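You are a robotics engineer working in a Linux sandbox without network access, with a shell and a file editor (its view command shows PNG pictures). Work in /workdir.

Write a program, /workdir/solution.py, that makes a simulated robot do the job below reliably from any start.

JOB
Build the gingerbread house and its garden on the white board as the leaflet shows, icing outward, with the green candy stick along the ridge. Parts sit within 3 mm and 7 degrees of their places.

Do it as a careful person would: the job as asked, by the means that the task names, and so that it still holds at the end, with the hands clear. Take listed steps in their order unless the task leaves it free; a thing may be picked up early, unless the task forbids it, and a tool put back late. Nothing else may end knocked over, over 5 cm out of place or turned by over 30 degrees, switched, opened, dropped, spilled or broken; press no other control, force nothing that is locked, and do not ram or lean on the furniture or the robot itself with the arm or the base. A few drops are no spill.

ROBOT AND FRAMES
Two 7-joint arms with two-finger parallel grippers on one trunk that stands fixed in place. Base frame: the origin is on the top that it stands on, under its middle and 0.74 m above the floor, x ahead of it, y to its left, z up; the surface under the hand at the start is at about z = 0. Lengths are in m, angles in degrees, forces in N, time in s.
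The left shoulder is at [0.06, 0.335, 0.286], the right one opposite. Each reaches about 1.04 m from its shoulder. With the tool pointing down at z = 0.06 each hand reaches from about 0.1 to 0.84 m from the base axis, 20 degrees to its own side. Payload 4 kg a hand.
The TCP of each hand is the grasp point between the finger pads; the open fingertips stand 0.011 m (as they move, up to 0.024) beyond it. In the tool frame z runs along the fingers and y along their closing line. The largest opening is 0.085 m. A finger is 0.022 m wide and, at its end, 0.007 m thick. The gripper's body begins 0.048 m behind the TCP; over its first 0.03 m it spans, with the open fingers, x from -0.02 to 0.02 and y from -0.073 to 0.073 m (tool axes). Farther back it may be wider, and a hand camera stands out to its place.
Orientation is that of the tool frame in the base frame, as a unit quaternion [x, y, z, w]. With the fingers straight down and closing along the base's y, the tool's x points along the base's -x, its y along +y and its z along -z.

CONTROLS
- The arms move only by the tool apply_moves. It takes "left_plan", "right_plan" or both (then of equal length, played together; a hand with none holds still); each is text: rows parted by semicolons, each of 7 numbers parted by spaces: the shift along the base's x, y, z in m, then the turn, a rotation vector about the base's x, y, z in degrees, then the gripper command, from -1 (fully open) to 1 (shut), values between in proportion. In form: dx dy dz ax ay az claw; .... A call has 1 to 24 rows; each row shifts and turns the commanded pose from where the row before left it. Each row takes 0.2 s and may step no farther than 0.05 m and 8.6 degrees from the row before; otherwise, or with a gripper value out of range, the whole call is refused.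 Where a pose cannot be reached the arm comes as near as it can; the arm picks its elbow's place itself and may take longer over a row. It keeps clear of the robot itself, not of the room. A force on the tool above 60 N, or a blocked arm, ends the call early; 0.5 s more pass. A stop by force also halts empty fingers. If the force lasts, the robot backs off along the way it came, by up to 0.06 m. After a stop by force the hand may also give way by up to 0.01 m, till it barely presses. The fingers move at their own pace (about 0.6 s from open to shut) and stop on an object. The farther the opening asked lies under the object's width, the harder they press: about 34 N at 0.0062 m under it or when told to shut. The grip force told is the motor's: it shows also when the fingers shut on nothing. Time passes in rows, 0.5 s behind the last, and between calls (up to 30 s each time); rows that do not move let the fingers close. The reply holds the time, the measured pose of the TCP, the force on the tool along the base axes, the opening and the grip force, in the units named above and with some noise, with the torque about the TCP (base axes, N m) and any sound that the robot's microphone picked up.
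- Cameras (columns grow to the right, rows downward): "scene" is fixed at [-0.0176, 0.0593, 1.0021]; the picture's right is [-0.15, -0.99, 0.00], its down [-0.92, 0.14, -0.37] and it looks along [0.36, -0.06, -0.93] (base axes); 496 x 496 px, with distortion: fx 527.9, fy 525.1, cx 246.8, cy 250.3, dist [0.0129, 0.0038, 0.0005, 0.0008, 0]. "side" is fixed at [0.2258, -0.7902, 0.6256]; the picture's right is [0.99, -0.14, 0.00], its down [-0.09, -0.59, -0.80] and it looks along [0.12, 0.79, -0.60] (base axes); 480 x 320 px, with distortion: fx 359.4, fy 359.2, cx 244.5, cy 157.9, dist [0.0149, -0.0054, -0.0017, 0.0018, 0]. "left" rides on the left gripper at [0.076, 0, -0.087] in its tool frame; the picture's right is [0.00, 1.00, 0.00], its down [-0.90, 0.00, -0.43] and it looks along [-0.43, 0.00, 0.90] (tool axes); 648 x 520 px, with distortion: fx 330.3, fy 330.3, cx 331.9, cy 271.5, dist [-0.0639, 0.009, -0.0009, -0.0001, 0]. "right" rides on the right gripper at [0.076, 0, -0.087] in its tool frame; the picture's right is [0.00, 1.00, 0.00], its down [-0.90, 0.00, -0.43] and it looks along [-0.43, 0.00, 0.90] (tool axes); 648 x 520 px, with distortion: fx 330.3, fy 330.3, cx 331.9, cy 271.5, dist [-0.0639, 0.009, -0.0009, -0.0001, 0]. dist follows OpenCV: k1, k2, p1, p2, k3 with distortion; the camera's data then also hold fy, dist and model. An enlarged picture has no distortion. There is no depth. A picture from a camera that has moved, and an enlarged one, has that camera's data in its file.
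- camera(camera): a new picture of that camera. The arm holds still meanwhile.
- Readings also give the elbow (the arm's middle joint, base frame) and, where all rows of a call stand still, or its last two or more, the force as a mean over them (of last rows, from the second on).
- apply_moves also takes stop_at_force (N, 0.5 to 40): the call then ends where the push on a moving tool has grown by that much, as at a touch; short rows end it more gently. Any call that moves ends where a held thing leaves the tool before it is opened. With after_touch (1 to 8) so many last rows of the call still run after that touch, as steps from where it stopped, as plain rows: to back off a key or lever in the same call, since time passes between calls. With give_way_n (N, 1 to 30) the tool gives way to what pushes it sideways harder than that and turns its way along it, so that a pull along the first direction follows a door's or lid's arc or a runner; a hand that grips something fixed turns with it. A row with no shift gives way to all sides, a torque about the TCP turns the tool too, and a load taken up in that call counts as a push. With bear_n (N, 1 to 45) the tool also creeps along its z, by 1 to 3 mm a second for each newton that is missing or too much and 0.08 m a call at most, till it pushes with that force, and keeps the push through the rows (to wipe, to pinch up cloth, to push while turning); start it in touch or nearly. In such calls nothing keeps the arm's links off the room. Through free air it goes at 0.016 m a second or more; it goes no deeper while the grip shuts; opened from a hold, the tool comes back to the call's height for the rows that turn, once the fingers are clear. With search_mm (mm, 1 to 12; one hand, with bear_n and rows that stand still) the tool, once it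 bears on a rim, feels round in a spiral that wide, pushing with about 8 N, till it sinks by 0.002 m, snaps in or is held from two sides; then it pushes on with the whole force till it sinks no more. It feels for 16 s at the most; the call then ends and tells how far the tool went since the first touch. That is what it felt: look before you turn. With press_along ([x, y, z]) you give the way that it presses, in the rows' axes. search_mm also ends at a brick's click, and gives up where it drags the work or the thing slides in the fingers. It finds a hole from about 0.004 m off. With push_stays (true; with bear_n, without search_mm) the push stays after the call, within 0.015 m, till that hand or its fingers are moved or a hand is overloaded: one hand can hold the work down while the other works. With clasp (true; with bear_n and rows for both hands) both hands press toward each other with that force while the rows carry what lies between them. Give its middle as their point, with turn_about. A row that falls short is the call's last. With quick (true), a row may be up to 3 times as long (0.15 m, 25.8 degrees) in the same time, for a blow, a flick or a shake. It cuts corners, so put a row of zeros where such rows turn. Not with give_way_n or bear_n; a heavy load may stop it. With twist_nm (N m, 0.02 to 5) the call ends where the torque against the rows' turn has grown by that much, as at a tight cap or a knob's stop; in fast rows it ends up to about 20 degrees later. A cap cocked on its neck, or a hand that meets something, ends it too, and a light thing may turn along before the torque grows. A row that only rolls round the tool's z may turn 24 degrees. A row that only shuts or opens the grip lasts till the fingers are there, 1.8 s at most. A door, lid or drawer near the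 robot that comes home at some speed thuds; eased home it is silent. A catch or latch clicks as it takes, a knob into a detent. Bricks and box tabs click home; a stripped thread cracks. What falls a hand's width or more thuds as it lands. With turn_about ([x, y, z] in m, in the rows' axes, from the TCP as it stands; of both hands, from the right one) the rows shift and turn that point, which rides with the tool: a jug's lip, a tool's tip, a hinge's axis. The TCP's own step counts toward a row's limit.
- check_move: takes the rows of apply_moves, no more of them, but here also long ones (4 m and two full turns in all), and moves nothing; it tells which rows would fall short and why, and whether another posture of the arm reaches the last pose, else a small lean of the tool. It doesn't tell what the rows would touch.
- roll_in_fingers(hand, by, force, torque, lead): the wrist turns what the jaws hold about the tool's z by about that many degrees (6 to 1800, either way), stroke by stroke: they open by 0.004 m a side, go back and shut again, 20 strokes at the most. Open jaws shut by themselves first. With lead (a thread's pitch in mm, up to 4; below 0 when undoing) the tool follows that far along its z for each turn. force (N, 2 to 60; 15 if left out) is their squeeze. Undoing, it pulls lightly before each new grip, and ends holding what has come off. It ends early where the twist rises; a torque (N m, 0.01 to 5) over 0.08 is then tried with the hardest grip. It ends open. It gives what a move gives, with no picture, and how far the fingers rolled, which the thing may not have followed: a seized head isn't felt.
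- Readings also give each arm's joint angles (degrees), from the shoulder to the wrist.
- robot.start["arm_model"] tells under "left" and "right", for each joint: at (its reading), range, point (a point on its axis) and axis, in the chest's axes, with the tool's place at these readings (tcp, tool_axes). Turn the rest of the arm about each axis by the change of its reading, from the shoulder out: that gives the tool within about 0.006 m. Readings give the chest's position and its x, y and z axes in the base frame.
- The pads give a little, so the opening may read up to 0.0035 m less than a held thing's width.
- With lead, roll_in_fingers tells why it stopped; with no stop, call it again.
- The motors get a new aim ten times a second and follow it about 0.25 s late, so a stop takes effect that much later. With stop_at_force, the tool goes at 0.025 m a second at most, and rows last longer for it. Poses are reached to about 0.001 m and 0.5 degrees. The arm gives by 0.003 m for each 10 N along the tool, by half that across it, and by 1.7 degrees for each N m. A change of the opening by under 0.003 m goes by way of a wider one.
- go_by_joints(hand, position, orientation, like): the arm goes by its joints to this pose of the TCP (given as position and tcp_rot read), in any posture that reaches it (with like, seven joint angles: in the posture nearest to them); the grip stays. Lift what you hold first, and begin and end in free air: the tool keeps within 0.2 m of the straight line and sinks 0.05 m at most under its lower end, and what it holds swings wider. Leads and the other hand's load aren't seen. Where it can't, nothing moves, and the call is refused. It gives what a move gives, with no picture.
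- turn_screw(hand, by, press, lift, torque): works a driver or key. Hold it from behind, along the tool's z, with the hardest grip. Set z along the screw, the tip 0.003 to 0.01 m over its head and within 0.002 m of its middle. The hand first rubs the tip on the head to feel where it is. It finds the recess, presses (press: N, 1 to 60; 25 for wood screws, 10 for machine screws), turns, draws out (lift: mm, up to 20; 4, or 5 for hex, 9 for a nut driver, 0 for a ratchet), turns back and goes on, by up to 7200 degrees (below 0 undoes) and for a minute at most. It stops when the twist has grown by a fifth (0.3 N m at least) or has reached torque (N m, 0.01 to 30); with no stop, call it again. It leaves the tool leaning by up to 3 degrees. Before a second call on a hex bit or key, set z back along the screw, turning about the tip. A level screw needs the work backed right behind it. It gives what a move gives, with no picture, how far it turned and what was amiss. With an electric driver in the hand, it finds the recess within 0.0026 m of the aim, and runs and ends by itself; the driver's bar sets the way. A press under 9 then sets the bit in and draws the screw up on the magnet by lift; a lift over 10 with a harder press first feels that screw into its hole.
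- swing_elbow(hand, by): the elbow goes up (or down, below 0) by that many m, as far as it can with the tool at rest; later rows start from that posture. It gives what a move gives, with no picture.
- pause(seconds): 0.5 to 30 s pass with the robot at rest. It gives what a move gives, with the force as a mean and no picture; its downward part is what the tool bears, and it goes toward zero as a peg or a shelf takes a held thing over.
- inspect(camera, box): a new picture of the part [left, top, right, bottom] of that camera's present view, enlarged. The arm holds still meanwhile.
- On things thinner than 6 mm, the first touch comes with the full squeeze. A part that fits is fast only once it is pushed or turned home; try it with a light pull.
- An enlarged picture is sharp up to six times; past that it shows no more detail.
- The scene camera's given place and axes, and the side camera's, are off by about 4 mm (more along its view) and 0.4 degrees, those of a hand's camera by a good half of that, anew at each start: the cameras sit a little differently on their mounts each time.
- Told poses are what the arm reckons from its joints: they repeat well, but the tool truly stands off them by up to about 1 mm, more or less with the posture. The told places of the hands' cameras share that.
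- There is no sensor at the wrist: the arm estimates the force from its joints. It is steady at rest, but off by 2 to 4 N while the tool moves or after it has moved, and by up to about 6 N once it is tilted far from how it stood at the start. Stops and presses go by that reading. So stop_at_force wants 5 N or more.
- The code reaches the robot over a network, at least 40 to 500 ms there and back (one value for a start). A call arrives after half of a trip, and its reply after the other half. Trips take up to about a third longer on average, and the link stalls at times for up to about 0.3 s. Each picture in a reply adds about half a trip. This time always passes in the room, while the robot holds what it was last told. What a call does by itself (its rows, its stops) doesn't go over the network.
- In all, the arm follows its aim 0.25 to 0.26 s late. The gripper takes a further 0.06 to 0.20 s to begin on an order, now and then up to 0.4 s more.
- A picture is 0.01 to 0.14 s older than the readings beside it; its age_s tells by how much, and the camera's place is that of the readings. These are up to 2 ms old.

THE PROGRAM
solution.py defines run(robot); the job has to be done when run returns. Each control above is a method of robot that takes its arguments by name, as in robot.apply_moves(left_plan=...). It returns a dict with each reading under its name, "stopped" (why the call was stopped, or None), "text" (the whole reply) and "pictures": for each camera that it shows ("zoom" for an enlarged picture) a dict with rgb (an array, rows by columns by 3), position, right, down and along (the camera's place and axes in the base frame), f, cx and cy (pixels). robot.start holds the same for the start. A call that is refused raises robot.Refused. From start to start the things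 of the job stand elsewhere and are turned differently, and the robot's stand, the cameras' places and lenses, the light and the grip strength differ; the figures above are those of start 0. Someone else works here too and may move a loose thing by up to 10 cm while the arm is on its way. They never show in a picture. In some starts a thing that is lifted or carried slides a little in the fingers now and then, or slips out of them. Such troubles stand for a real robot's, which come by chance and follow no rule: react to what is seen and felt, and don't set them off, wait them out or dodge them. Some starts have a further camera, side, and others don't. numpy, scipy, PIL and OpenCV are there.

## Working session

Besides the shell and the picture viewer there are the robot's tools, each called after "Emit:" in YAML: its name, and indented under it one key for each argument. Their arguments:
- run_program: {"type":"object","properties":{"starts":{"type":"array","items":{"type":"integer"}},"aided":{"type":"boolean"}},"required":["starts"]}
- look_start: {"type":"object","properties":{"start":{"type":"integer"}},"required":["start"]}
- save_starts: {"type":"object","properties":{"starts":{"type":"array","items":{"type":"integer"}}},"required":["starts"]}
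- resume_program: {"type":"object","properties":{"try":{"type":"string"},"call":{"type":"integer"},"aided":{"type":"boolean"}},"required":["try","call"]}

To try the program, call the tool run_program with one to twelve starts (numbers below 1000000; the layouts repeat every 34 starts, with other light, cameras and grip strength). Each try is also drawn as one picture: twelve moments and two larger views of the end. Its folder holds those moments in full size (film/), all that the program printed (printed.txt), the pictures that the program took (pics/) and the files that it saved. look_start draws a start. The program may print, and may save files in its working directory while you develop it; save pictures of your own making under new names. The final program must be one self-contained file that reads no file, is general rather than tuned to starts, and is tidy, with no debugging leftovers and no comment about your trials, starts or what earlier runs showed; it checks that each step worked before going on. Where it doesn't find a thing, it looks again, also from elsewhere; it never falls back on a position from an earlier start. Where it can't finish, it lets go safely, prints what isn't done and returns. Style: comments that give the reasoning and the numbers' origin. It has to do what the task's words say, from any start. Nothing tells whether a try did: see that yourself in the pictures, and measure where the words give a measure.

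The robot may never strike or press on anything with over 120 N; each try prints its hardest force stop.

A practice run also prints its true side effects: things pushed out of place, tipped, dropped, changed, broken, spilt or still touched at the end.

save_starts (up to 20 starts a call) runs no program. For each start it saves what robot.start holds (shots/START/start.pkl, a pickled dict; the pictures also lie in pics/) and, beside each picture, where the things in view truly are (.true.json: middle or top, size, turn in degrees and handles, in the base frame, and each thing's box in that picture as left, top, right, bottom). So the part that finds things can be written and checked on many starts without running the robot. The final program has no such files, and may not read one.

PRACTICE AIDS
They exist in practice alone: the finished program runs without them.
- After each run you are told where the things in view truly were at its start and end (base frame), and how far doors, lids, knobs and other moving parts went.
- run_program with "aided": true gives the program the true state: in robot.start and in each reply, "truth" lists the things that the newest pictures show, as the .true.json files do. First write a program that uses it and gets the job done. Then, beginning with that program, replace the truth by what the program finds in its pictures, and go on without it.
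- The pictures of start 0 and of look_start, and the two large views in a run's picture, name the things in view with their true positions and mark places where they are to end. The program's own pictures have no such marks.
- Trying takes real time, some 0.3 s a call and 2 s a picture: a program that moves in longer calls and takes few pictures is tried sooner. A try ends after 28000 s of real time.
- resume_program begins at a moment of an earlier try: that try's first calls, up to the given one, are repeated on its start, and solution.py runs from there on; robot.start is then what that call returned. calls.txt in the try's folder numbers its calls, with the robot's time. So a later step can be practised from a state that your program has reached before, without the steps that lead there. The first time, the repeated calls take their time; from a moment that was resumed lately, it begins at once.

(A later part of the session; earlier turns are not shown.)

```bash
cd /workdir && cat src/a_math.py src/b_shapes.py src/c_kin.py
```

```text
import itertools

import cv2
import numpy as np
from scipy.ndimage import gaussian_filter1d
from scipy.sparse.csgraph import dijkstra
from scipy.spatial.transform import Rotation

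HANDS = ("left", "right")


class Failed(Exception):
    """A step did not work; the text says why."""


# ---------------------------------------------------------------- poses (4 x 4, mm and degrees)

def vec(*values):
    return np.array(values, float)


def unit(v):
    return v / np.maximum(np.linalg.norm(v, axis=-1, keepdims=True), 1e-12)


def pose(rotation, position):
    T = np.eye(4)
    T[:3, :3], T[:3, 3] = rotation, position
    return T


def shift(x=0.0, y=0.0, z=0.0):
    return pose(np.eye(3), (x, y, z))


def turn(x=0.0, y=0.0, z=0.0):
    """The turn by this rotation vector."""
    return pose(cv2.Rodrigues(np.radians(vec(x, y, z)))[0], (0, 0, 0))


def flat(x, y, yaw, z=0.0):
    return shift(x, y, z) @ turn(z=yaw)


def small(six):
    return shift(*six[:3]) @ turn(*six[3:])


def inv(T):
    return pose(T[:3, :3].T, -T[:3, :3].T @ T[:3, 3])


def apply(T, points):
    return points @ T[:3, :3].T + T[:3, 3]


def step(a, b):
    """Shift and rotation vector from pose a to pose b, in the axes that both are given in."""
    return np.r_[b[:3, 3] - a[:3, 3], Rotation.from_matrix(b[:3, :3] @ a[:3, :3].T).as_rotvec(degrees=True)]


def moved(T, six):
    """The pose T after such a step."""
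    return pose(turn(*six[3:])[:3, :3] @ T[:3, :3], T[:3, 3] + six[:3])


def apart(a, b):
    """Distance and angle between two poses."""
    d = step(a, b)
    return np.linalg.norm(d[:3]), np.linalg.norm(d[3:])


def near(a, b, distance, angle):
    return bool(np.all(np.less(apart(a, b), (distance, angle))))


def yaw_of(T):
    return np.degrees(np.arctan2(T[1, 0], T[0, 0]))


def turns_about(axis, angles):
    """One rotation matrix for each angle (radians) about the same unit axis."""
    K = np.cross(np.eye(3), axis)
    return np.eye(3) + np.sin(angles)[:, None, None] * K + (1 - np.cos(angles))[:, None, None] * (K @ K)


DOWN = turn(y=180)  # fingers straight down, closing along y, the camera on the side of -x
# ---------------------------------------------------------------- the kit
# All sizes were measured in close pictures of the parts. A plate's frame has x along it, z up from the
# line that it rests on, and its iced face looking along -y.

COLOURS = {"table": (88, 112, 86), "board": (195, 190, 180), "wood": (170, 128, 72), "ginger": (130, 76, 38),
           "pink": (175, 135, 130), "white": (195, 195, 190), "yellow": (205, 160, 25), "paper": (190, 178, 155),
           "dark": (40, 40, 40), "pad": (100, 98, 98)}
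MATERIALS = list(COLOURS)
PLATE = 3.3  # half of a plate's thickness


class Shape:
    """Flat faces for drawing, with their edges for fitting, and boxes for keeping clear of it."""

    def __init__(self):
        self.faces, self.boxes, self.marks = [], [], []

    def prism(self, loops, half, material, T=np.eye(4)):
        """An outline in x and z (anticlockwise; holes after it, clockwise), this thick along y."""
        near, far = ([apply(T, np.insert(np.array(loop, float), 1, y, 1)) for loop in loops] for y in (-half, half))
        self.faces += [(near, material), ([loop[::-1] for loop in far], material)]
        for a, b in zip(near, far):
            self.faces += [([np.array([a[k], a[k - 1], b[k - 1], b[k]])], material) for k in range(len(a))]
        return self

    def block(self, low, high, material, T=np.eye(4)):
        loop = [(low[0], low[2]), (high[0], low[2]), (high[0], high[2]), (low[0], high[2])]
        return self.prism([loop], (high[1] - low[1]) / 2, material, T @ shift(y=(high[1] + low[1]) / 2))

    def tube(self, path, radii, material, T=np.eye(4), sides=14):
        """A round body along a path in x and z."""
        path = np.insert(np.array(path, float), 1, 0, 1)
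        across = np.cross(vec(0, 1, 0), unit(np.gradient(path, axis=0)))
        angles = np.linspace(0, 2 * np.pi, sides, endpoint=False)[:, None]
        rings = [apply(T, p + r * (np.cos(angles) * u + np.sin(angles) * vec(0, 1, 0)))
                 for p, u, r in zip(path, across, np.broadcast_to(radii, len(path)))]
        self.faces += [([rings[0][::-1]], material), ([rings[-1]], material)]
        for a, b in zip(rings, rings[1:]):
            self.faces += [([np.array([a[k - 1], a[k], b[k], b[k - 1]])], material) for k in range(sides)]
        return self

    def box(self, low, high, T=np.eye(4)):
        self.boxes.append((T @ shift(*np.add(low, high) / 2), np.subtract(high, low) / 2))
        return self

    def slabs(self, *spans):
        """Boxes of a plate's thickness, each given as half width, bottom and top."""
        for half, bottom, top in spans:
            self.box((-half, -PLATE, bottom), (half, PLATE, top))
        return self

    def finish(self):
        self.normals = np.array([unit(np.cross(f[0], np.roll(f[0], -1, 0)).sum(0)) for f, _ in self.faces])
        self.offsets = np.array([n @ f[0][0] for n, (f, _) in zip(self.normals, self.faces)])
        self.materials = np.array([MATERIALS.index(m) for _, m in self.faces])
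        found = {}
        for i, (loops, _) in enumerate(self.faces):
            for loop in loops:
                for a, b in zip(loop, np.roll(loop, -1, 0)):
                    found.setdefault(frozenset((tuple(a.round(3)), tuple(b.round(3)))), []).append((a, b, i))
        pairs = [e for e in found.values() if len(e) == 2]
        self.edges = np.array([e[0][:2] for e in pairs])
        self.edge_faces = np.array([(e[0][2], e[1][2]) for e in pairs])
        self.sharp = (self.normals[self.edge_faces[:, 0]] * self.normals[self.edge_faces[:, 1]]).sum(1) < 0.6
        self.corners = np.unique(self.edges.reshape(-1, 3), axis=0)
        self.middle = (self.corners.min(0) + self.corners.max(0)) / 2
        self.radius = np.linalg.norm(self.corners - self.middle, axis=1).max()
        return self


def mirrored(half):
    """The whole outline from its right half, given from the bottom up."""
    left = [(-x, z) for x, z in half[::-1] if x > 0]
    return list(half) + left


def arc(x, z, radius, start, end, count):
    angles = np.radians(np.linspace(start, end, count))
    return list(zip(x + radius * np.cos(angles), z + radius * np.sin(angles)))


def rounded(x, z, radius, middle=0.0):
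    """A rectangle of these half sizes with round corners."""
    return mirrored(arc(x - radius, middle - z + radius, radius, -90, 0, 4)
                    + arc(x - radius, middle + z - radius, radius, 0, 90, 4))


def tab(half):
    return [(half - 1.5, -10), (half, -8), (half, 0)]


APEX = 105.5  # the gables' peak over the board; their slopes fall at 45 degrees
SLOPE = shift(z=APEX) @ turn(y=45)  # x down the right-hand slope, z out of it


def gable(doorway):
    lug = apply(SLOPE, vec((61, 0, 0), (61, 0, 7.5), (59.5, 0, 10), (48.5, 0, 10), (47, 0, 7.5), (47, 0, 0)))
    half = [(35, 0), (36.2, 2.5), (36.2, 29.5), (43.8, 29.5), (43.8, 2.5), (45, 0), (56, 0), (56, APEX - 56)]
    half = doorway + half + [(x, z) for x, _, z in lug] + [(0, APEX)]
    shape = Shape().prism([mirrored(half)], PLATE, "ginger").slabs((56, 0, APEX - 56))
    shape.box((0, -PLATE, -66), (66, PLATE, 0), SLOPE)
    for side in (np.eye(4), turn(z=180)):
        shape.box((60, -PLATE, -30), (79, PLATE, 0), side @ SLOPE).box((47, -PLATE, 0), (61, PLATE, 10), side @ SLOPE)
    return shape.finish()


def kit():
    boughs = [(31, 0), (31, 4), (19, 24.2), (24.7, 24.2), (14, 45), (18.7, 45)]
    wall = tab(25) + [(60, 0), (60, 59), (50, 59), (48.8, 56.5), (48.8, 29.5), (41.2, 29.5), (41.2, 56.5), (40, 59)]
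    fence = tab(18) + [(28, 0), (28, 26), (21, 34), (14, 26), (7, 34), (0, 26)]
    tabbed = tab(15) + boughs + [(9.6, 62), (5, 62), (3.8, 59.5), (3.8, 31)]
    pointed = [(3.8, 31), (3.8, 2.5), (5, 0)] + boughs + [(0, 80)]
    lug_holes = [[(x - 4.2, 29), (x - 4.2, 44.4), (x + 4.2, 44.4), (x + 4.2, 29)] for x in (-45, 45)]
    hook = [(12.5 - x, z) for x, z in arc(0, 65, 12.5, 0, 180, 9)]
    ball = np.radians(np.linspace(11, 172, 11))
    return {
        "wall": Shape().prism([mirrored(wall)], PLATE, "ginger").slabs((60, 0, 59), (25, -10, 0)).finish(),
        "door gable": gable(arc(0, 28, 13, 84, 0, 6) + [(13, 0)]),
        "window gable": gable([]),
        "roof": Shape().prism([rounded(68, 45, 3, 45)] + lug_holes, PLATE, "ginger").slabs((68, 0, 90)).finish(),
        "door": Shape().prism([mirrored(tab(11) + [(16, 0)] + arc(0, 30, 16, 0, 82, 6))], PLATE, "ginger")
                       .slabs((16, 0, 38), (11, -10, 46)).finish(),
        "fence": Shape().prism([mirrored(fence)], PLATE, "ginger").slabs((28, 0, 34), (18, -10, 0)).finish(),
        "tabbed tree": Shape().prism([mirrored(tabbed)], PLATE, "ginger")
                              .slabs((15, -10, 0), (31, 0, 14), (25, 14, 34), (19, 34, 53), (14, 53, 62)).finish(),
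        "pointed tree": Shape().prism([mirrored(pointed)], PLATE, "ginger")
                               .slabs((31, 0, 14), (25, 14, 34), (19, 34, 53), (14, 53, 66), (7, 66, 80)).finish(),
        # The round parts stand on their origin. A cane's hook points along x.
        "cane": Shape().tube([(0, 0)] + hook + [(25, 59)], 4, "pink")
                       .box((-4, -4, 0), (4, 4, 70)).box((-4, -4, 59), (29, 4, 81.5)).finish(),
        "stick": Shape().tube([(0, 0), (0, 130)], 5.5, "white").box((-5.5, -5.5, 0), (5.5, 5.5, 130)).finish(),
        "lollipop": Shape().tube([(0, 0), (0, 54.3)], 2.5, "white")
                           .tube([(0, z) for z in 67 - 13 * np.cos(ball)], 13 * np.sin(ball), "yellow")
                           .box((-2.5, -2.5, 0), (2.5, 2.5, 55)).box((-12, -12, 55), (12, 12, 79)).finish(),
    }


# The openings in the board and the racks. Slots: middle, yaw and half length. Holes: middle and radius.
SLOTS = {"board": [(-65, 25, 90, 25.6), (15, 25, 90, 25.6), (86, 35, 0, 15.6), (-25, -30, 0, 11.6),
                   (-79, -82, 0, 18.6), (29, -82, 0, 18.6)],
         "large rack": [(0, 46 * k - 115, 0, half) for k, half in enumerate((25.6, 25.6, 56.6, 56.6, 68.6, 68.6))],
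         "small rack": [(-30, 46 * k - 115, 0, half) for k, half in enumerate((11.6, 18.6, 18.6, 15.6, 31.6))]}
HOLES = {"board": [(-55, -58, 4.4), (5, -58, 4.4), (95, -60, 3)], "large rack": [],
         "small rack": [(45, -110, 3), (45, -50, 4.4), (45, 10, 4.4), (45, 70, 6)]}
REST_HEIGHT = {"board": 20, "large rack": 22, "small rack": 22, "leaflet": 0}


def slab(kind, half_x, half_y, radius, material):
    """The board or a rack; its origin is the middle of its top."""
    height = REST_HEIGHT[kind]
    shape = Shape().prism([rounded(half_x, half_y, radius)], height / 2, material, shift(z=-height / 2) @ turn(x=-90))
    # The openings look dark from the foot of their 1.2 mm chamfer on.
    shape.marks = [apply(flat(x, y, yaw, -1.2), vec((-1, -1, 0), (1, -1, 0), (1, 1, 0), (-1, 1, 0)) * (half, 3.8, 0))
                   for x, y, yaw, half in SLOTS[kind]]
    shape.marks += [np.insert(np.array(arc(x, y, r, 0, 330, 12)), 2, -1.2, 1) for x, y, r in HOLES[kind]]
    return shape.box((-half_x, -half_y, -height), (half_x, half_y, 0)).finish()


SHAPES = kit()
SHAPES["board"] = slab("board", 130, 100, 5, "board")
SHAPES["large rack"] = slab("large rack", 80, 135, 4, "wood")
SHAPES["small rack"] = slab("small rack", 75, 135, 4, "wood")
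# The leaflet is A3 and leans back by 30 degrees on a stand; its origin is the middle of its lower edge.
SHAPES["leaflet"] = (Shape().block((-210, 0, 0), (210, 4, 297), "paper", turn(x=-30))
                     .box((-210, 0, 0), (210, 6, 297), turn(x=-30)).box((-210, 140, 0), (210, 200, 240))
                     .box((-210, 70, 0), (210, 140, 120)).finish())

# Where the kit's parts stand in the racks: in a row 46 mm apart, on their shoulders or 11 mm deep.
RACK_PLACES = {
    "large rack": [("wall", shift(0, -115)), ("wall", shift(0, -69)),
                   ("door gable", shift(0, -23, -11)), ("window gable", shift(0, 23, -11)),
                   ("roof", shift(0, 69, -11)), ("roof", shift(0, 115, -11))],
    "small rack": [("door", shift(-30, -115)), ("fence", shift(-30, -69)), ("fence", shift(-30, -23)),
                   ("tabbed tree", shift(-30, 23)), ("pointed tree", shift(-30, 69, -11)),
                   ("cane", flat(45, -50, 90, -18) @ turn(y=2.5)), ("cane", flat(45, 10, 90, -18) @ turn(y=2.5)),
                   ("stick", shift(45, 70, -18))],
}


def finger_tip(width):
    """How far the fingertips stand beyond the TCP: each finger swings on a link 57.1 mm long."""
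    return np.sqrt(57.1 ** 2 - (width / 2 - 5) ** 2) - 32.5


def finger_links(width):
    """The inner and the outer link of the finger on the +y side: a frame with z along it, length and half width."""
    inner, tip = width / 2, finger_tip(width)
    elbow = (np.interp(width, (0, 25, 85), (55, 58, 61)), np.interp(width, (0, 25, 85), (-60, -66, -85)))
    for a, b, half in (((inner + 8.2, tip - 43), (13.2, -75), 19), ((inner + 25, tip - 49), elbow, 7.5)):
        y, z = np.subtract(b, a)
        yield shift(0, *a) @ turn(x=np.degrees(np.arctan2(-y, z))), np.hypot(y, z), half


def finger_pads(width):
    shape, tip = Shape(), finger_tip(width)
    outline = mirrored([(11, tip - 37.5)] + arc(6, tip - 5, 5, 0, 90, 4))
    for side in (1, -1):
        shape.prism([outline], 0.5, "dark", shift(y=side * (width / 2 + 0.5)))
        shape.prism([outline], 2.8, "pad", shift(y=side * (width / 2 + 3.81)))
    return shape.finish()


def finger_bodies(width):
    """What else of the gripper its own camera sees; drawn a little large, since it only hides things."""
    shape, inner, tip = Shape(), width / 2, finger_tip(width)
    for side in (np.eye(4), turn(z=180)):
        shape.block((-8, inner + 6.5, tip - 45), (8, inner + 14, tip - 6), "dark", side)
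        shape.block((-8, inner + 6.5, tip - 56), (8, inner + 31, tip - 38), "dark", side)
        for frame, length, half in finger_links(width):
            shape.block((-half, -7, -6), (half, 7, length + 6), "dark", side @ frame)
    return shape.block((-14, -25, -70), (14, 25, -45), "dark").finish()
# ---------------------------------------------------------------- the arms' kinematics

class Chain:
    """One arm, from robot.start["arm_model"]. Every method works on a whole batch."""

    def __init__(self, model, chest):
        self.limits = np.array(model["range"], float)
        points = apply(chest, 1000 * np.array(model["point"]))
        axes = unit(np.array(model["axis"]) @ chest[:3, :3].T)
        tool = chest @ pose(Rotation.from_matrix(np.array(model["tool_axes"]).T).as_matrix(),
                            1000 * np.array(model["tcp"]))
        # Turn each joint back to zero, where the arm points straight up.
        for j, angle in enumerate(model["at"]):
            back = shift(*points[j]) @ turn(*(-angle * axes[j])) @ shift(*-points[j])
            points[j + 1:], axes[j + 1:] = apply(back, points[j + 1:]), axes[j + 1:] @ back[:3, :3].T
            tool = back @ tool
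        self.points, self.axes, self.tool = points, axes, tool
        self.signs = np.sign(axes[:, 1] + axes[:, 2])
        self.shoulder = points[1]
        self.upper, self.fore = points[3, 2] - points[1, 2], points[5, 2] - points[3, 2]
        self.hand = tool[2, 3] - points[5, 2]

    def forward(self, q):
        """Tool poses, and each joint's point and axis, for the postures q."""
        q = np.radians(np.atleast_2d(q))
        R, t = np.tile(np.eye(3), (len(q), 1, 1)), np.zeros((len(q), 3))
        points, axes = np.empty((len(q), 7, 3)), np.empty((len(q), 7, 3))
        for j in range(7):
            points[:, j], axes[:, j] = R @ self.points[j] + t, R @ self.axes[j]
            R = R @ turns_about(self.axes[j], q[:, j])
            t = points[:, j] - R @ self.points[j]
        T = np.tile(np.eye(4), (len(q), 1, 1))
        T[:, :3, :3], T[:, :3, 3] = R @ self.tool[:3, :3], R @ self.tool[:3, 3] + t
        return T, points, axes

    def refine(self, q, goals, rounds=4):
        """The postures nearest to q that reach the goals, and whether they do."""
        q = np.array(q, float)
        for k in range(rounds + 1):
            T, points, axes = self.forward(q)
            spin = np.cross(T[:, :3, :3], goals[:, :3, :3], axis=1).sum(2) / 2
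            error = np.c_[(goals[:, :3, 3] - T[:, :3, 3]) / self.hand, spin]
            if k < rounds:
                J = np.concatenate([np.cross(axes, T[:, None, :3, 3] - points) / self.hand, axes], 2)
                gain = np.linalg.solve(J.transpose(0, 2, 1) @ J + 1e-3 * np.eye(6), error[..., None])
                q += np.degrees(J @ gain)[..., 0]
        return q, np.abs(error).max(1) < 0.005

    def slack(self, q):
        """Degrees left to the nearest joint limit."""
        return np.minimum(q - self.limits[:, 0], self.limits[:, 1] - q).min(-1)

    def postures(self, goals, swivels=(0, 25, -25, 50, -50, 75, -75)):
        """All postures that roughly reach the goals, with the number of the goal that each belongs to.

        The closed form for a ball-jointed shoulder and wrist gives them for each swivel of the elbow
        (0 is straight up); refine then takes care of the real arm's small offsets.
        """
        index = np.repeat(np.arange(len(goals)), len(swivels))
        swivel = np.radians(np.tile(swivels, len(goals)))[:, None]
        line = goals[index, :3, 3] - self.hand * goals[index, :3, 2] - self.shoulder
        reach, along = np.linalg.norm(line, axis=1, keepdims=True), unit(line)
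        up = unit(vec(0, 0, 1) - along * along[:, 2:])
        out = up * np.cos(swivel) + np.cross(along, up) * np.sin(swivel)
        cos = np.clip((self.upper ** 2 + reach ** 2 - self.fore ** 2) / (2 * self.upper * reach), -1, 1)
        upper = along * cos + out * np.sqrt(1 - cos ** 2)
        hinge = np.cross(out, along)
        bend = np.arccos(np.clip((unit(line - self.upper * upper) * upper).sum(1), -1, 1))
        shoulder = np.stack([np.cross(hinge, upper), hinge, upper], 2)
        forearm = shoulder @ turns_about(vec(0, 1, 0), bend)
        wrist = forearm.transpose(0, 2, 1) @ goals[index, :3, :3] @ self.tool[:3, :3].T

        def zyz(R, side):
            return np.c_[np.arctan2(side * R[:, 1, 2], side * R[:, 0, 2]),
                         side * np.arccos(np.clip(R[:, 2, 2], -1, 1)),
                         np.arctan2(side * R[:, 2, 1], -side * R[:, 2, 0])]

        sides = list(itertools.product((1, -1), repeat=2))
        q = np.degrees(np.vstack([np.c_[zyz(shoulder, a), bend, zyz(wrist, b)] for a, b in sides])) * self.signs
        index = np.tile(index, len(sides))
        keep = (self.slack(q) > 2) & np.tile(cos[:, 0] < 0.995, len(sides))
        return q[keep], index[keep]
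```

```bash
cd /workdir && cat src/d_vision.py src/e_room.py src/f_search.py
```

```text
# ---------------------------------------------------------------- pictures, and fitting shapes to them

class View:
    """A picture without distortion, and the pose of the camera that took it."""

    def __init__(self, picture, source):
        """source is a fixed camera's name, or an arm; then tool and width tell how its gripper stood."""
        self.source, self.arm = source, None if isinstance(source, str) else source
        self.tool = self.width = None
        self.f, self.centre = picture["f"], vec(picture["cx"], picture["cy"])
        rgb = np.ascontiguousarray(picture["rgb"])
        if picture.get("dist") is not None:
            ideal = np.array([(self.f, 0, picture["cx"]), (0, self.f, picture["cy"]), (0, 0, 1)])
            real = ideal.copy()
            real[1, 1] = picture.get("fy", self.f)
            rgb = cv2.undistort(rgb, real, np.array(picture["dist"], float), None, ideal)
        self.rgb = rgb.astype(np.float32)
        self.size = vec(*rgb.shape[1::-1])
        axes = np.array([picture["right"], picture["down"], picture["along"]]).T
        self.T = pose(Rotation.from_matrix(axes).as_matrix(), 1000 * np.array(picture["position"]))

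    def pixels(self, seen):
        """Pixels of points that are given in the camera's frame."""
        return self.centre + self.f * seen[..., :2] / np.maximum(seen[..., 2:], 1e-3)

    def project(self, points):
        return self.pixels(apply(inv(self.T), points))

    def inside(self, pixels, margin=0):
        return ((pixels >= margin) & (pixels <= self.size - 1 - margin)).all(-1)

    def rays(self, pixels):
        pixels = np.asarray(pixels, float)
        return np.concatenate([(pixels - self.centre) / self.f, np.ones_like(pixels[..., :1])], -1) @ self.T[:3, :3].T

    def on_level(self, pixels, z):
        rays = self.rays(pixels)
        return self.T[:3, 3] + rays * (z - self.T[2, 3]) / np.minimum(rays[..., 2:], -1e-3)

    def colours(self, pixels):
        maps = np.asarray(pixels, np.float32)
        return cv2.remap(self.rgb, maps[..., 0], maps[..., 1], cv2.INTER_LINEAR, borderMode=cv2.BORDER_REPLICATE)


def clipped(loop, near=15.0):
    """The part of a loop that lies before the camera."""
    if loop[:, 2].min() >= near:
        return loop
    kept = []
    for a, b in zip(loop, np.roll(loop, -1, 0)):
        if a[2] >= near:
            kept.append(a)
        if (a[2] >= near) != (b[2] >= near):
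            kept.append(a + (b - a) * (near - a[2]) / (b[2] - a[2]))
    return np.array(kept).reshape(-1, 3)


def render(view, bodies):
    """For each pixel: one over the depth, the number of the body (-1: the table) and its material.

    bodies are pairs of a shape and its pose in the camera's frame.
    """
    width, height = view.size.astype(int)
    nearness = np.zeros((height, width), np.float32)
    which, material = np.full((height, width), -1, np.int16), np.zeros((height, width), np.int8)
    us = ((np.arange(width) - view.centre[0]) / view.f).astype(np.float32)
    vs = ((np.arange(height) - view.centre[1]) / view.f).astype(np.float32)
    for number, (shape, T) in enumerate(bodies):
        normals = shape.normals @ T[:3, :3].T
        offsets = shape.offsets + normals @ T[:3, 3]
        for i in np.flatnonzero(offsets < -1e-3):
            loops = [np.clip(view.pixels(c), -2e4, 2e4) for c in (clipped(apply(T, p)) for p in shape.faces[i][0])
                     if len(c)]
            if not loops:
                continue
            x0, y0 = np.maximum(np.floor(loops[0].min(0)), 0).astype(int)
            x1, y1 = np.minimum(np.ceil(loops[0].max(0)) + 1, view.size).astype(int)
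            if x1 <= x0 or y1 <= y0:
                continue
            mask = np.zeros((y1 - y0, x1 - x0), np.uint8)
            cv2.fillPoly(mask, [np.round((p - (x0, y0)) * 16).astype(np.int32) for p in loops], 1, shift=4)
            a, b, c = normals[i] / offsets[i]
            depths = np.maximum(apply(T, shape.faces[i][0][0])[:, 2], 15)
            near = np.clip(a * us[x0:x1] + b * vs[y0:y1, None] + c, 1 / depths.max(), 1 / depths.min())
            area = np.s_[y0:y1, x0:x1]
            front = (mask > 0) & (near > nearness[area])
            nearness[area][front], which[area][front], material[area][front] = near[front], number, shape.materials[i]
    return nearness, which, material


# Differences of log colour don't depend on exposure or colour cast. Brightness counts least, since
# shadows change it as much as materials do.
FEATURES = vec((1, -1, 0), (0, 0.6, -0.6), (0.12, 0.17, 0.06))
SIGNATURES = np.log(np.array(list(COLOURS.values())) + 8.0) @ FEATURES.T


class Edges:
    """Points on the visible edges of some bodies, and the colour steps found near each in a picture."""

    def __init__(self, view, bodies, tracked, reach):
        self.view = view
        nearness, which, material = render(view, bodies)
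        parts = [(np.full(len(p[0]), k), *p) for k in tracked for p in [self.outline(view, *bodies[k])]]
        body, points, ways, marks = (np.concatenate(column) for column in zip(*parts))
        poses = np.array([T for _, T in bodies])[body]
        seen = np.einsum("nij,nj->ni", poses[:, :3, :3], points) + poses[:, :3, 3]
        pixels = view.pixels(seen)
        along = unit(view.pixels(seen + 0.1 * np.einsum("nij,nj->ni", poses[:, :3, :3], ways)) - pixels)
        normals = np.c_[-along[:, 1], along[:, 0]]
        keep = view.inside(pixels, 5) & (seen[:, 2] > 20)
        body, points, marks, seen, pixels, normals = (a[keep] for a in (body, points, marks, seen, pixels, normals))

        # What the drawing shows on the two sides tells whether an edge is visible, and how it should look.
        sides = [tuple(np.round(pixels + s * normals).astype(int).T[::-1]) for s in (-2.5, 2.5)]
        slack = 3 + 8 * seen[:, 2] / view.f
        hidden = [(nearness[s] > 1 / np.maximum(seen[:, 2] - np.where(which[s] == body, 3 * slack, slack), 1))
                  for s in sides]
        own = [which[s] == body for s in sides]
        before, after = material[sides[0]], material[sides[1]]
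        keep = ~hidden[0] & ~hidden[1] & np.where(marks, own[0] & own[1], own[0] | own[1])
        self.body, self.points, self.normals = body[keep], points[keep], normals[keep]
        self.pixels, self.scale = pixels[keep], seen[keep, 2] / view.f
        # An opening is darker than what surrounds it, in the same hue.
        self.contrast = np.where(marks[:, None], (0, 0, 0.25), SIGNATURES[after] - SIGNATURES[before])[keep]
        self.distinct = np.linalg.norm(self.contrast, axis=1) > 0.05
        self.search(reach)

    @staticmethod
    def outline(view, shape, T):
        """Points every 5 pixels on creases, silhouettes and marks, with the edges' directions."""
        eye = inv(T)[:3, 3]
        facing = (shape.normals @ eye > shape.offsets)[shape.edge_faces]
        edges = shape.edges[(facing[:, 0] != facing[:, 1]) | (facing[:, 0] & shape.sharp)]
        count = len(edges)
        edges = np.concatenate([edges] + [np.stack([m, np.roll(m, -1, 0)], 1) for m in shape.marks])
        ends = np.clip(view.pixels(apply(T, edges)), -2000, 2600)
        lengths = np.linalg.norm(ends[:, 1] - ends[:, 0], axis=1)
        counts = np.where(lengths > 1.5, np.ceil(lengths / 5), 0).astype(int)
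        edge = np.repeat(np.arange(len(edges)), counts)
        part = (np.arange(len(edge)) - np.repeat(np.cumsum(counts) - counts, counts) + 0.5) / counts[edge]
        ways = edges[edge, 1] - edges[edge, 0]
        return edges[edge, 0] + part[:, None] * ways, unit(ways), edge >= count

    def search(self, reach):
        """The peaks of the expected colour step along each normal: their offsets (pixels) and merits."""
        self.offsets = self.merits = np.zeros((len(self.pixels), 1))
        if not len(self.pixels):
            return
        span = int(np.clip(reach / np.median(self.scale), 3, 70)) + 4
        steps = np.arange(-span, span + 1.0)
        line = self.pixels[:, None] + steps[:, None] * self.normals[:, None]
        along = np.c_[self.normals[:, 1], -self.normals[:, 0]][:, None]
        profile = sum(self.view.colours(line + s * along) for s in (-1.2, 0, 1.2)) / 3
        slope = gaussian_filter1d(profile, 1.0, 1, order=1) / (gaussian_filter1d(profile, 3.0, 1) + 8) @ FEATURES.T
        answer = np.where(self.distinct[:, None], np.einsum("nsk,nk->ns", slope, unit(self.contrast)),
                          np.abs(slope[..., 2]))
        a, b, c = answer[:, :-2], answer[:, 1:-1], answer[:, 2:]
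        peak = (b > a) & (b >= c) & (b > 0.006)
        self.offsets = steps[1:-1] + np.where(peak, 0.5 * (c - a) / np.maximum(2 * b - a - c, 1e-9), 0)
        self.merits = np.where(peak, b ** 2 / (b ** 2 + 0.02 ** 2) * np.sqrt(np.abs(b) / b.max(1, keepdims=True)
                                                                             .clip(1e-6)), 0)

    def shifts(self, bodies):
        """How far (pixels) each point lies along its normal when the bodies have these poses."""
        poses = np.array([T for _, T in bodies])[self.body]
        seen = np.einsum("nij,nj->ni", poses[:, :3, :3], self.points) + poses[:, :3, 3]
        return ((self.view.pixels(seen) - self.pixels) * self.normals).sum(1)

    def match(self, shifts, width):
        """The likeliest peak for each point: its distance (mm) and its weight (0 to 1)."""
        misses = (self.offsets - shifts[:, None]) * self.scale[:, None]
        weights = self.merits * np.exp(-0.5 * (misses / np.hypot(width, 0.8 * self.scale)[:, None]) ** 2)
        best = np.arange(len(shifts)), weights.argmax(1)
        return misses[best], weights[best]


class Fit:
    """Finds the numbers x for which drawn edges lie on the edges in the pictures.

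    scene(x, k) gives the bodies in the frame of view k's camera; the first `tracked` of them are fitted,
    the others only hide things or lie behind them. sigma is how far each number is expected to be from 0.
    Each of the widths (mm) is one round, from coarse to fine.
    """

    def __init__(self, views, scene, tracked, sigma, widths):
        sigma = np.array(sigma, float)
        self.x = np.zeros(len(sigma))
        for width in widths:
            self.edges = [Edges(v, scene(self.x, k), range(tracked), 2.5 * width) for k, v in enumerate(views)]

            def shifts(x):
                return [e.shifts(scene(x, k)) for k, e in enumerate(self.edges)]

            def in_mm(values):
                return np.concatenate([v * e.scale for v, e in zip(values, self.edges)])

            here = in_mm(shifts(self.x))
            J = np.array([(in_mm(shifts(self.x + 0.05 * d)) - here) / 0.05 for d in np.eye(len(sigma))]).T
            # Neighbouring points err together: 10 mm of edge count as one measurement of 0.25 mm.
            trust = np.concatenate([np.where(e.distinct, 1, 0.5) * 5 * e.scale / 10 / (0.25 ** 2 + (0.3 * e.scale) ** 2)
                                    for e in self.edges])
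            for narrow in np.linspace(1, 0.5, 6):
                matches = [e.match(s, width * narrow) for e, s in zip(self.edges, shifts(self.x))]
                misses, weights = (np.concatenate(column) for column in zip(*matches))
                W = J.T * (weights * trust)
                self.information = W @ J + np.diag(sigma ** -2.0)
                self.x = self.x + np.linalg.solve(self.information, W @ misses - self.x / sigma ** 2)
        self.matches = [e.match(s, 0.5) for e, s in zip(self.edges, shifts(self.x))]

    def support(self, body=None):
        """The share of a body's distinct edges that the pictures confirm, and their length (mm)."""
        found = length = 0.0
        for edges, (_, weights) in zip(self.edges, self.matches):
            lengths = 5 * edges.scale * edges.distinct * (body is None or edges.body == body)
            found, length = found + lengths @ (weights > 0.12), length + lengths.sum()
        return found / max(length, 1e-6), length
# ---------------------------------------------------------------- the room, and keeping clear of it

class Solids:
    """Boxes, each given as pose, half sizes and a radius by which it is grown on all sides."""

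    def __init__(self, boxes):
        self.T, self.half, self.radius = (np.array(column, float) for column in zip(*boxes))

    def gaps(self, frames, fixed, cap=30.0):
        """The least distance to the fixed solids, for each set of poses that these solids may take."""
        frames = frames.reshape(-1, 4, 4)
        own = np.arange(len(frames)) % len(self.T)
        bounds = (np.linalg.norm(self.half, axis=1) + self.radius)[own] + cap
        # Only pairs count in which the ball around one box comes near the other box.
        centres = np.linalg.inv(fixed.T)[:, :3].astype(np.float32) @ frames[:, :, 3].T.astype(np.float32)
        outside = np.maximum(np.abs(centres) - fixed.half[..., None].astype(np.float32), 0)
        j, i = np.nonzero(np.sqrt((outside * outside).sum(1)) < fixed.radius[:, None] + bounds)
        R, t = fixed.T[j, :3, :3].transpose(0, 2, 1) @ frames[i, :3, :3], centres[j, :, i]
        a, b = fixed.half[j], self.half[own[i]]

        # Two boxes are at least as far apart as their shadows on any axis. The best axis is a face's
        # normal, the cross of two edges, or the line between the nearest corners.
        near = t
        for _ in range(3):
            inner = np.clip(((np.clip(near, -a, a) - t)[:, None] @ R)[:, 0], -b, b)
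            near = t + (R @ inner[..., None])[..., 0]
        mine, theirs = R.transpose(0, 2, 1), np.broadcast_to(np.eye(3), R.shape)
        crosses = np.cross(theirs[:, :, None], mine[:, None]).reshape(-1, 9, 3)
        axes = unit(np.concatenate([theirs, mine, crosses, (near - np.clip(near, -a, a))[:, None]], 1) + 1e-9)
        between = np.abs(axes @ t[..., None]) - np.abs(axes) @ a[..., None] - np.abs(axes @ R) @ b[..., None]
        least = np.full(len(frames) // len(self.T), cap)
        np.minimum.at(least, i // len(self.T), between.max((1, 2)) - fixed.radius[j] - self.radius[own[i]])
        return least

    def crossed(self, starts, ends):
        """Whether each of these straight lines passes through one of the solids."""
        a, b = (np.einsum("nji,nmj->nmi", self.T[:, :3, :3], p - self.T[:, None, :3, 3]) for p in (starts, ends))
        half = (self.half + self.radius[:, None])[:, None]
        parts = (np.stack([-half, half]) - a) / (b - a + 1e-9)
        return (parts.min(0).max(2).clip(0) < parts.max(0).min(2).clip(None, 1)).any(0)


def span(low, high, radius=0.0, T=np.eye(4)):
    return T @ shift(*np.add(low, high) / 2), np.subtract(high, low) / 2, radius


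def gripper_boxes(width):
    """The gripper in its tool frame, as measured in pictures; the margins grow towards the wrist."""
    inner, tip = width / 2, finger_tip(width)
    boxes = [span((-20, -38, -80), (20, 38, -47), 2),        # palm
             span((-20, -25, -125), (20, 25, -100), 22),     # body
             span((-60, -20, -122), (-30, 20, -78), 4),      # plug
             span((57, -22, -120), (99, 22, -75), 5),        # camera
             span((-20, -25, -165), (60, 25, -140), 25),     # wrist flange
             span((0, 0, -310), (0, 0, -170), 56)]           # wrist
    for side in (np.eye(4), turn(z=180)):
        boxes += [span((-11, inner, tip - 37.5), (11, inner + 7, tip - 3), 0, side),
                  span((-8.5, inner, tip - 3), (8.5, inner + 7, tip), 0, side),
                  span((-7.5, inner + 6.5, tip - 45), (7.5, inner + 13, tip - 6.5), 0.3, side),
                  span((-7.5, inner + 6.5, tip - 56), (7.5, inner + 31, tip - 39), 1, side),
                  span((-7.5, 30, -90), (7.5, 66, np.interp(width, (0, 85), (-55, -78))), 2, side)]
        for frame, length, half in finger_links(width):
            boxes.append(span((-half, -6, -6), (half, 6, length + 6), 1, side @ frame))
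    return boxes


def gripper_shape(width):
    """A gripper as the other hand's camera sees it; it only hides things."""
    shape = Shape()
    for T, half, radius in gripper_boxes(width):
        shape.block(-half - radius, half + radius, "dark", T)
    return shape.finish()


class Thing:
    """A shape whose pose is given on its base: a rack, the board, a hand, or none for the table."""

    def __init__(self, kind, local, base=None, seat=None):
        self.kind, self.shape, self.local, self.base = kind, SHAPES[kind], local, base
        self.seat, self.done, self.lost = seat, False, False

    @property
    def T(self):
        return self.local if self.base is None else self.base.T @ self.local

    def put(self, T, base=None):
        self.local, self.base = T if base is None else inv(base.T) @ T, base

    def lose(self):
        """Its pose now only tells where it was last."""
        self.put(self.T)
        self.seat, self.done, self.lost = None, False, True

    def boxes(self, T=None):
        # Only the scene camera measures the leaflet, so it gets a wide margin.
        T = self.T if T is None else T
        return [(T @ frame, half, 12 * (self.kind == "leaflet")) for frame, half in self.shape.boxes]


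TABLE = span((-2000, -2000, -100), (2000, 2000, 0))
# The camera post between the arms: its foot, its bracket, and its pole that leans back by 8 degrees.
POST = [span((-20, -20, 0), (20, 20, 15), 40), span((-70, -27, 0), (73, 27, 105), 3),
        span((0, 0, 110), (0, 0, 750), 28, shift(-15) @ turn(y=-8))]
# ---------------------------------------------------------------- finding things without knowing where they are

class Search:
    """Sorts a picture's pixels by colour, and tries poses of a thing against that."""

    def __init__(self, view, hiding):
        """hiding: spheres (centre, radius) that stand for the robot; nothing is known of what they cover."""
        self.view = view
        logs = np.log(cv2.GaussianBlur(view.rgb, (0, 0), 0.7) + 8)
        cloth = (logs[..., 1] - logs[..., 0] > 0.05) & (logs[..., 1] - logs[..., 2] > 0.07)
        # Colours count relative to the green table, which takes exposure and colour cast out.
        logs -= np.median(logs[cloth], 0) if cloth.sum() > 500 else np.log(vec(*COLOURS["table"]) + 8)
        red, yellow, light = logs[..., 0] - logs[..., 1], logs[..., 1] - logs[..., 2], logs.mean(2)
        classes = {"table": (red < 0.08) & (np.abs(yellow) < 0.12),
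                   "white": (red > 0.07) & (red < 0.3) & (yellow < 0.03) & (light > 0.2),
                   "brown": (red > 0.27) & (yellow > 0.06) & (yellow < 0.6),
                   "ginger": (red > 0.46) & (yellow > 0.06) & (yellow < 0.6),
                   "yellow": (red < 0.5) & (red > 0.12) & (yellow > 0.6)}
        # Print, icing and slots leave gaps in a thing's colour; close those of up to 20 mm.
        gap = cv2.getStructuringElement(cv2.MORPH_ELLIPSE, (int(10 * view.f / view.T[2, 3]) * 2 + 1,) * 2)
        for name in ("white", "brown", "ginger"):
            closed = cv2.morphologyEx(classes[name].astype(np.uint8), cv2.MORPH_CLOSE, gap) > 0
            classes[name] = closed & ~classes["table"]
        classes["white or brown"] = classes["white"] | classes["brown"]
        known = np.ones(light.shape, np.uint8)
        known[[0, -1]] = known[:, [0, -1]] = 0
        for centre, radius in hiding:
            seen = apply(inv(view.T), centre)
            if seen[2] > radius:
                cv2.circle(known, view.pixels(seen).astype(int), int(view.f * radius / seen[2]), 0, -1)
        self.maps = {name: (2 * mask.astype(np.float32) - 1) * known for name, mask in classes.items()}

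    def cover(self, things):
        """These things are found, so no other can be where they show."""
        shown = render(self.view, [(t.shape, inv(self.view.T) @ t.T) for t in things])[1] >= 0
        for values in self.maps.values():
            values[shown] = -1

    def at(self, name, points):
        """1 where the points have this colour, -1 where they have another, 0 where they aren't seen."""
        pixels = np.clip(np.round(self.view.project(points)), 0, self.view.size - 1).astype(int)
        return self.maps[name][pixels[..., 1], pixels[..., 0]]

    def scores(self, probes, places):
        """How well each place (x, y, yaw) fits the probes: sets of points with a colour and a weight."""
        c, s = np.cos(np.radians(places[:, 2:])), np.sin(np.radians(places[:, 2:]))
        total = 0
        for (x, y, z), name, weight in ((points.T, name, weight) for points, name, weight in probes):
            points = np.stack([places[:, :1] + c * x - s * y, places[:, 1:2] + s * x + c * y, z + 0 * c], -1)
            # Points outside the thing can only count against it; else a half hidden thing slides into view.
            total = total + weight * self.at(name, points).clip(-(weight > 0), 1).mean(1)
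        return total

    def best(self, probes, pitch, count, allowed=None):
        """The best few places on the table, each well apart from the better ones or turned from them."""
        points, name, _ = probes[0]
        spots = grid(np.arange(-200, 1100, pitch), np.arange(-900, 900, pitch), [0])
        spots = spots[self.at(name, spots + (0, 0, points[:, 2].mean())) >= 0]
        places = (spots[:, None] + grid([0], [0], np.arange(0, 360, 10))).reshape(-1, 3)
        places = places if allowed is None else places[allowed(places)]
        if not len(places):
            return []
        scores = np.concatenate([self.scores(probes, p) for p in np.array_split(places, len(places) // 3000 + 1)])
        found = []
        while len(found) < count and len(places):
            place = places[scores.argmax()]
            far = ((np.linalg.norm(places[:, :2] - place[:2], axis=1) > 3 * pitch)
                   | (np.cos(np.radians(places[:, 2] - place[2])) < 0.7))
            places, scores = places[far], scores[far]
            for size in (0.4, 0.15):
                tries = place + size * grid(*[range(-2, 3)] * 3) * (pitch, pitch, 10)
                values = self.scores(probes, tries)
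                place = tries[values >= values.max() - 0.01].mean(0)
            found.append((values.max(), place))
        return found

    def blobs(self, name):
        """Middles and areas (pixels) of the patches of a colour, the largest first."""
        _, _, stats, middles = cv2.connectedComponentsWithStats((self.maps[name] > 0).astype(np.uint8))
        return sorted(zip(middles[1:], stats[1:, cv2.CC_STAT_AREA]), key=lambda blob: -blob[1])


def grid(*values):
    return np.array(list(itertools.product(*values)), float)


def rectangle_probes(half_x, half_y, T, table_z):
    """Points all over a rectangle, and points just outside it at table_z."""
    inner = grid(np.linspace(5 - half_x, half_x - 5, 7), np.linspace(5 - half_y, half_y - 5, 7), [0])
    ring = grid(np.linspace(-1, 1, 9), np.linspace(-1, 1, 9), [0])
    ring = ring[np.abs(ring).max(1) == 1] * (half_x + 12, half_y + 12, 0) + (0, 0, table_z)
    return apply(T, inner), apply(T, ring)


def probes_for(thing, parts):
    """What a thing looks like to the search, with the parts that stand on it."""
    if thing.kind == "leaflet":
        inner, ring = rectangle_probes(210, 148.5, turn(x=60) @ shift(y=148.5), 0)
        return [(inner, "white", 1.0), (ring, "white", -0.7)]
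    top = shift(z=REST_HEIGHT[thing.kind])
    inner, ring = rectangle_probes(*thing.shape.corners.max(0)[:2], top, -10)
    colour = "brown" if thing.kind != "board" else "white or brown" if parts else "white"
    probes = [(inner, colour, 1.0), (ring, colour, -0.7)]
    plates = [apply(top @ p.local, p.shape.middle + 0.8 * (p.shape.corners[::7] - p.shape.middle))
              for p in parts if p.kind in ("wall", "door gable", "window gable", "roof", "door", "fence")]
    return probes + [(np.concatenate(plates), "ginger", 0.6)] if plates else probes
```

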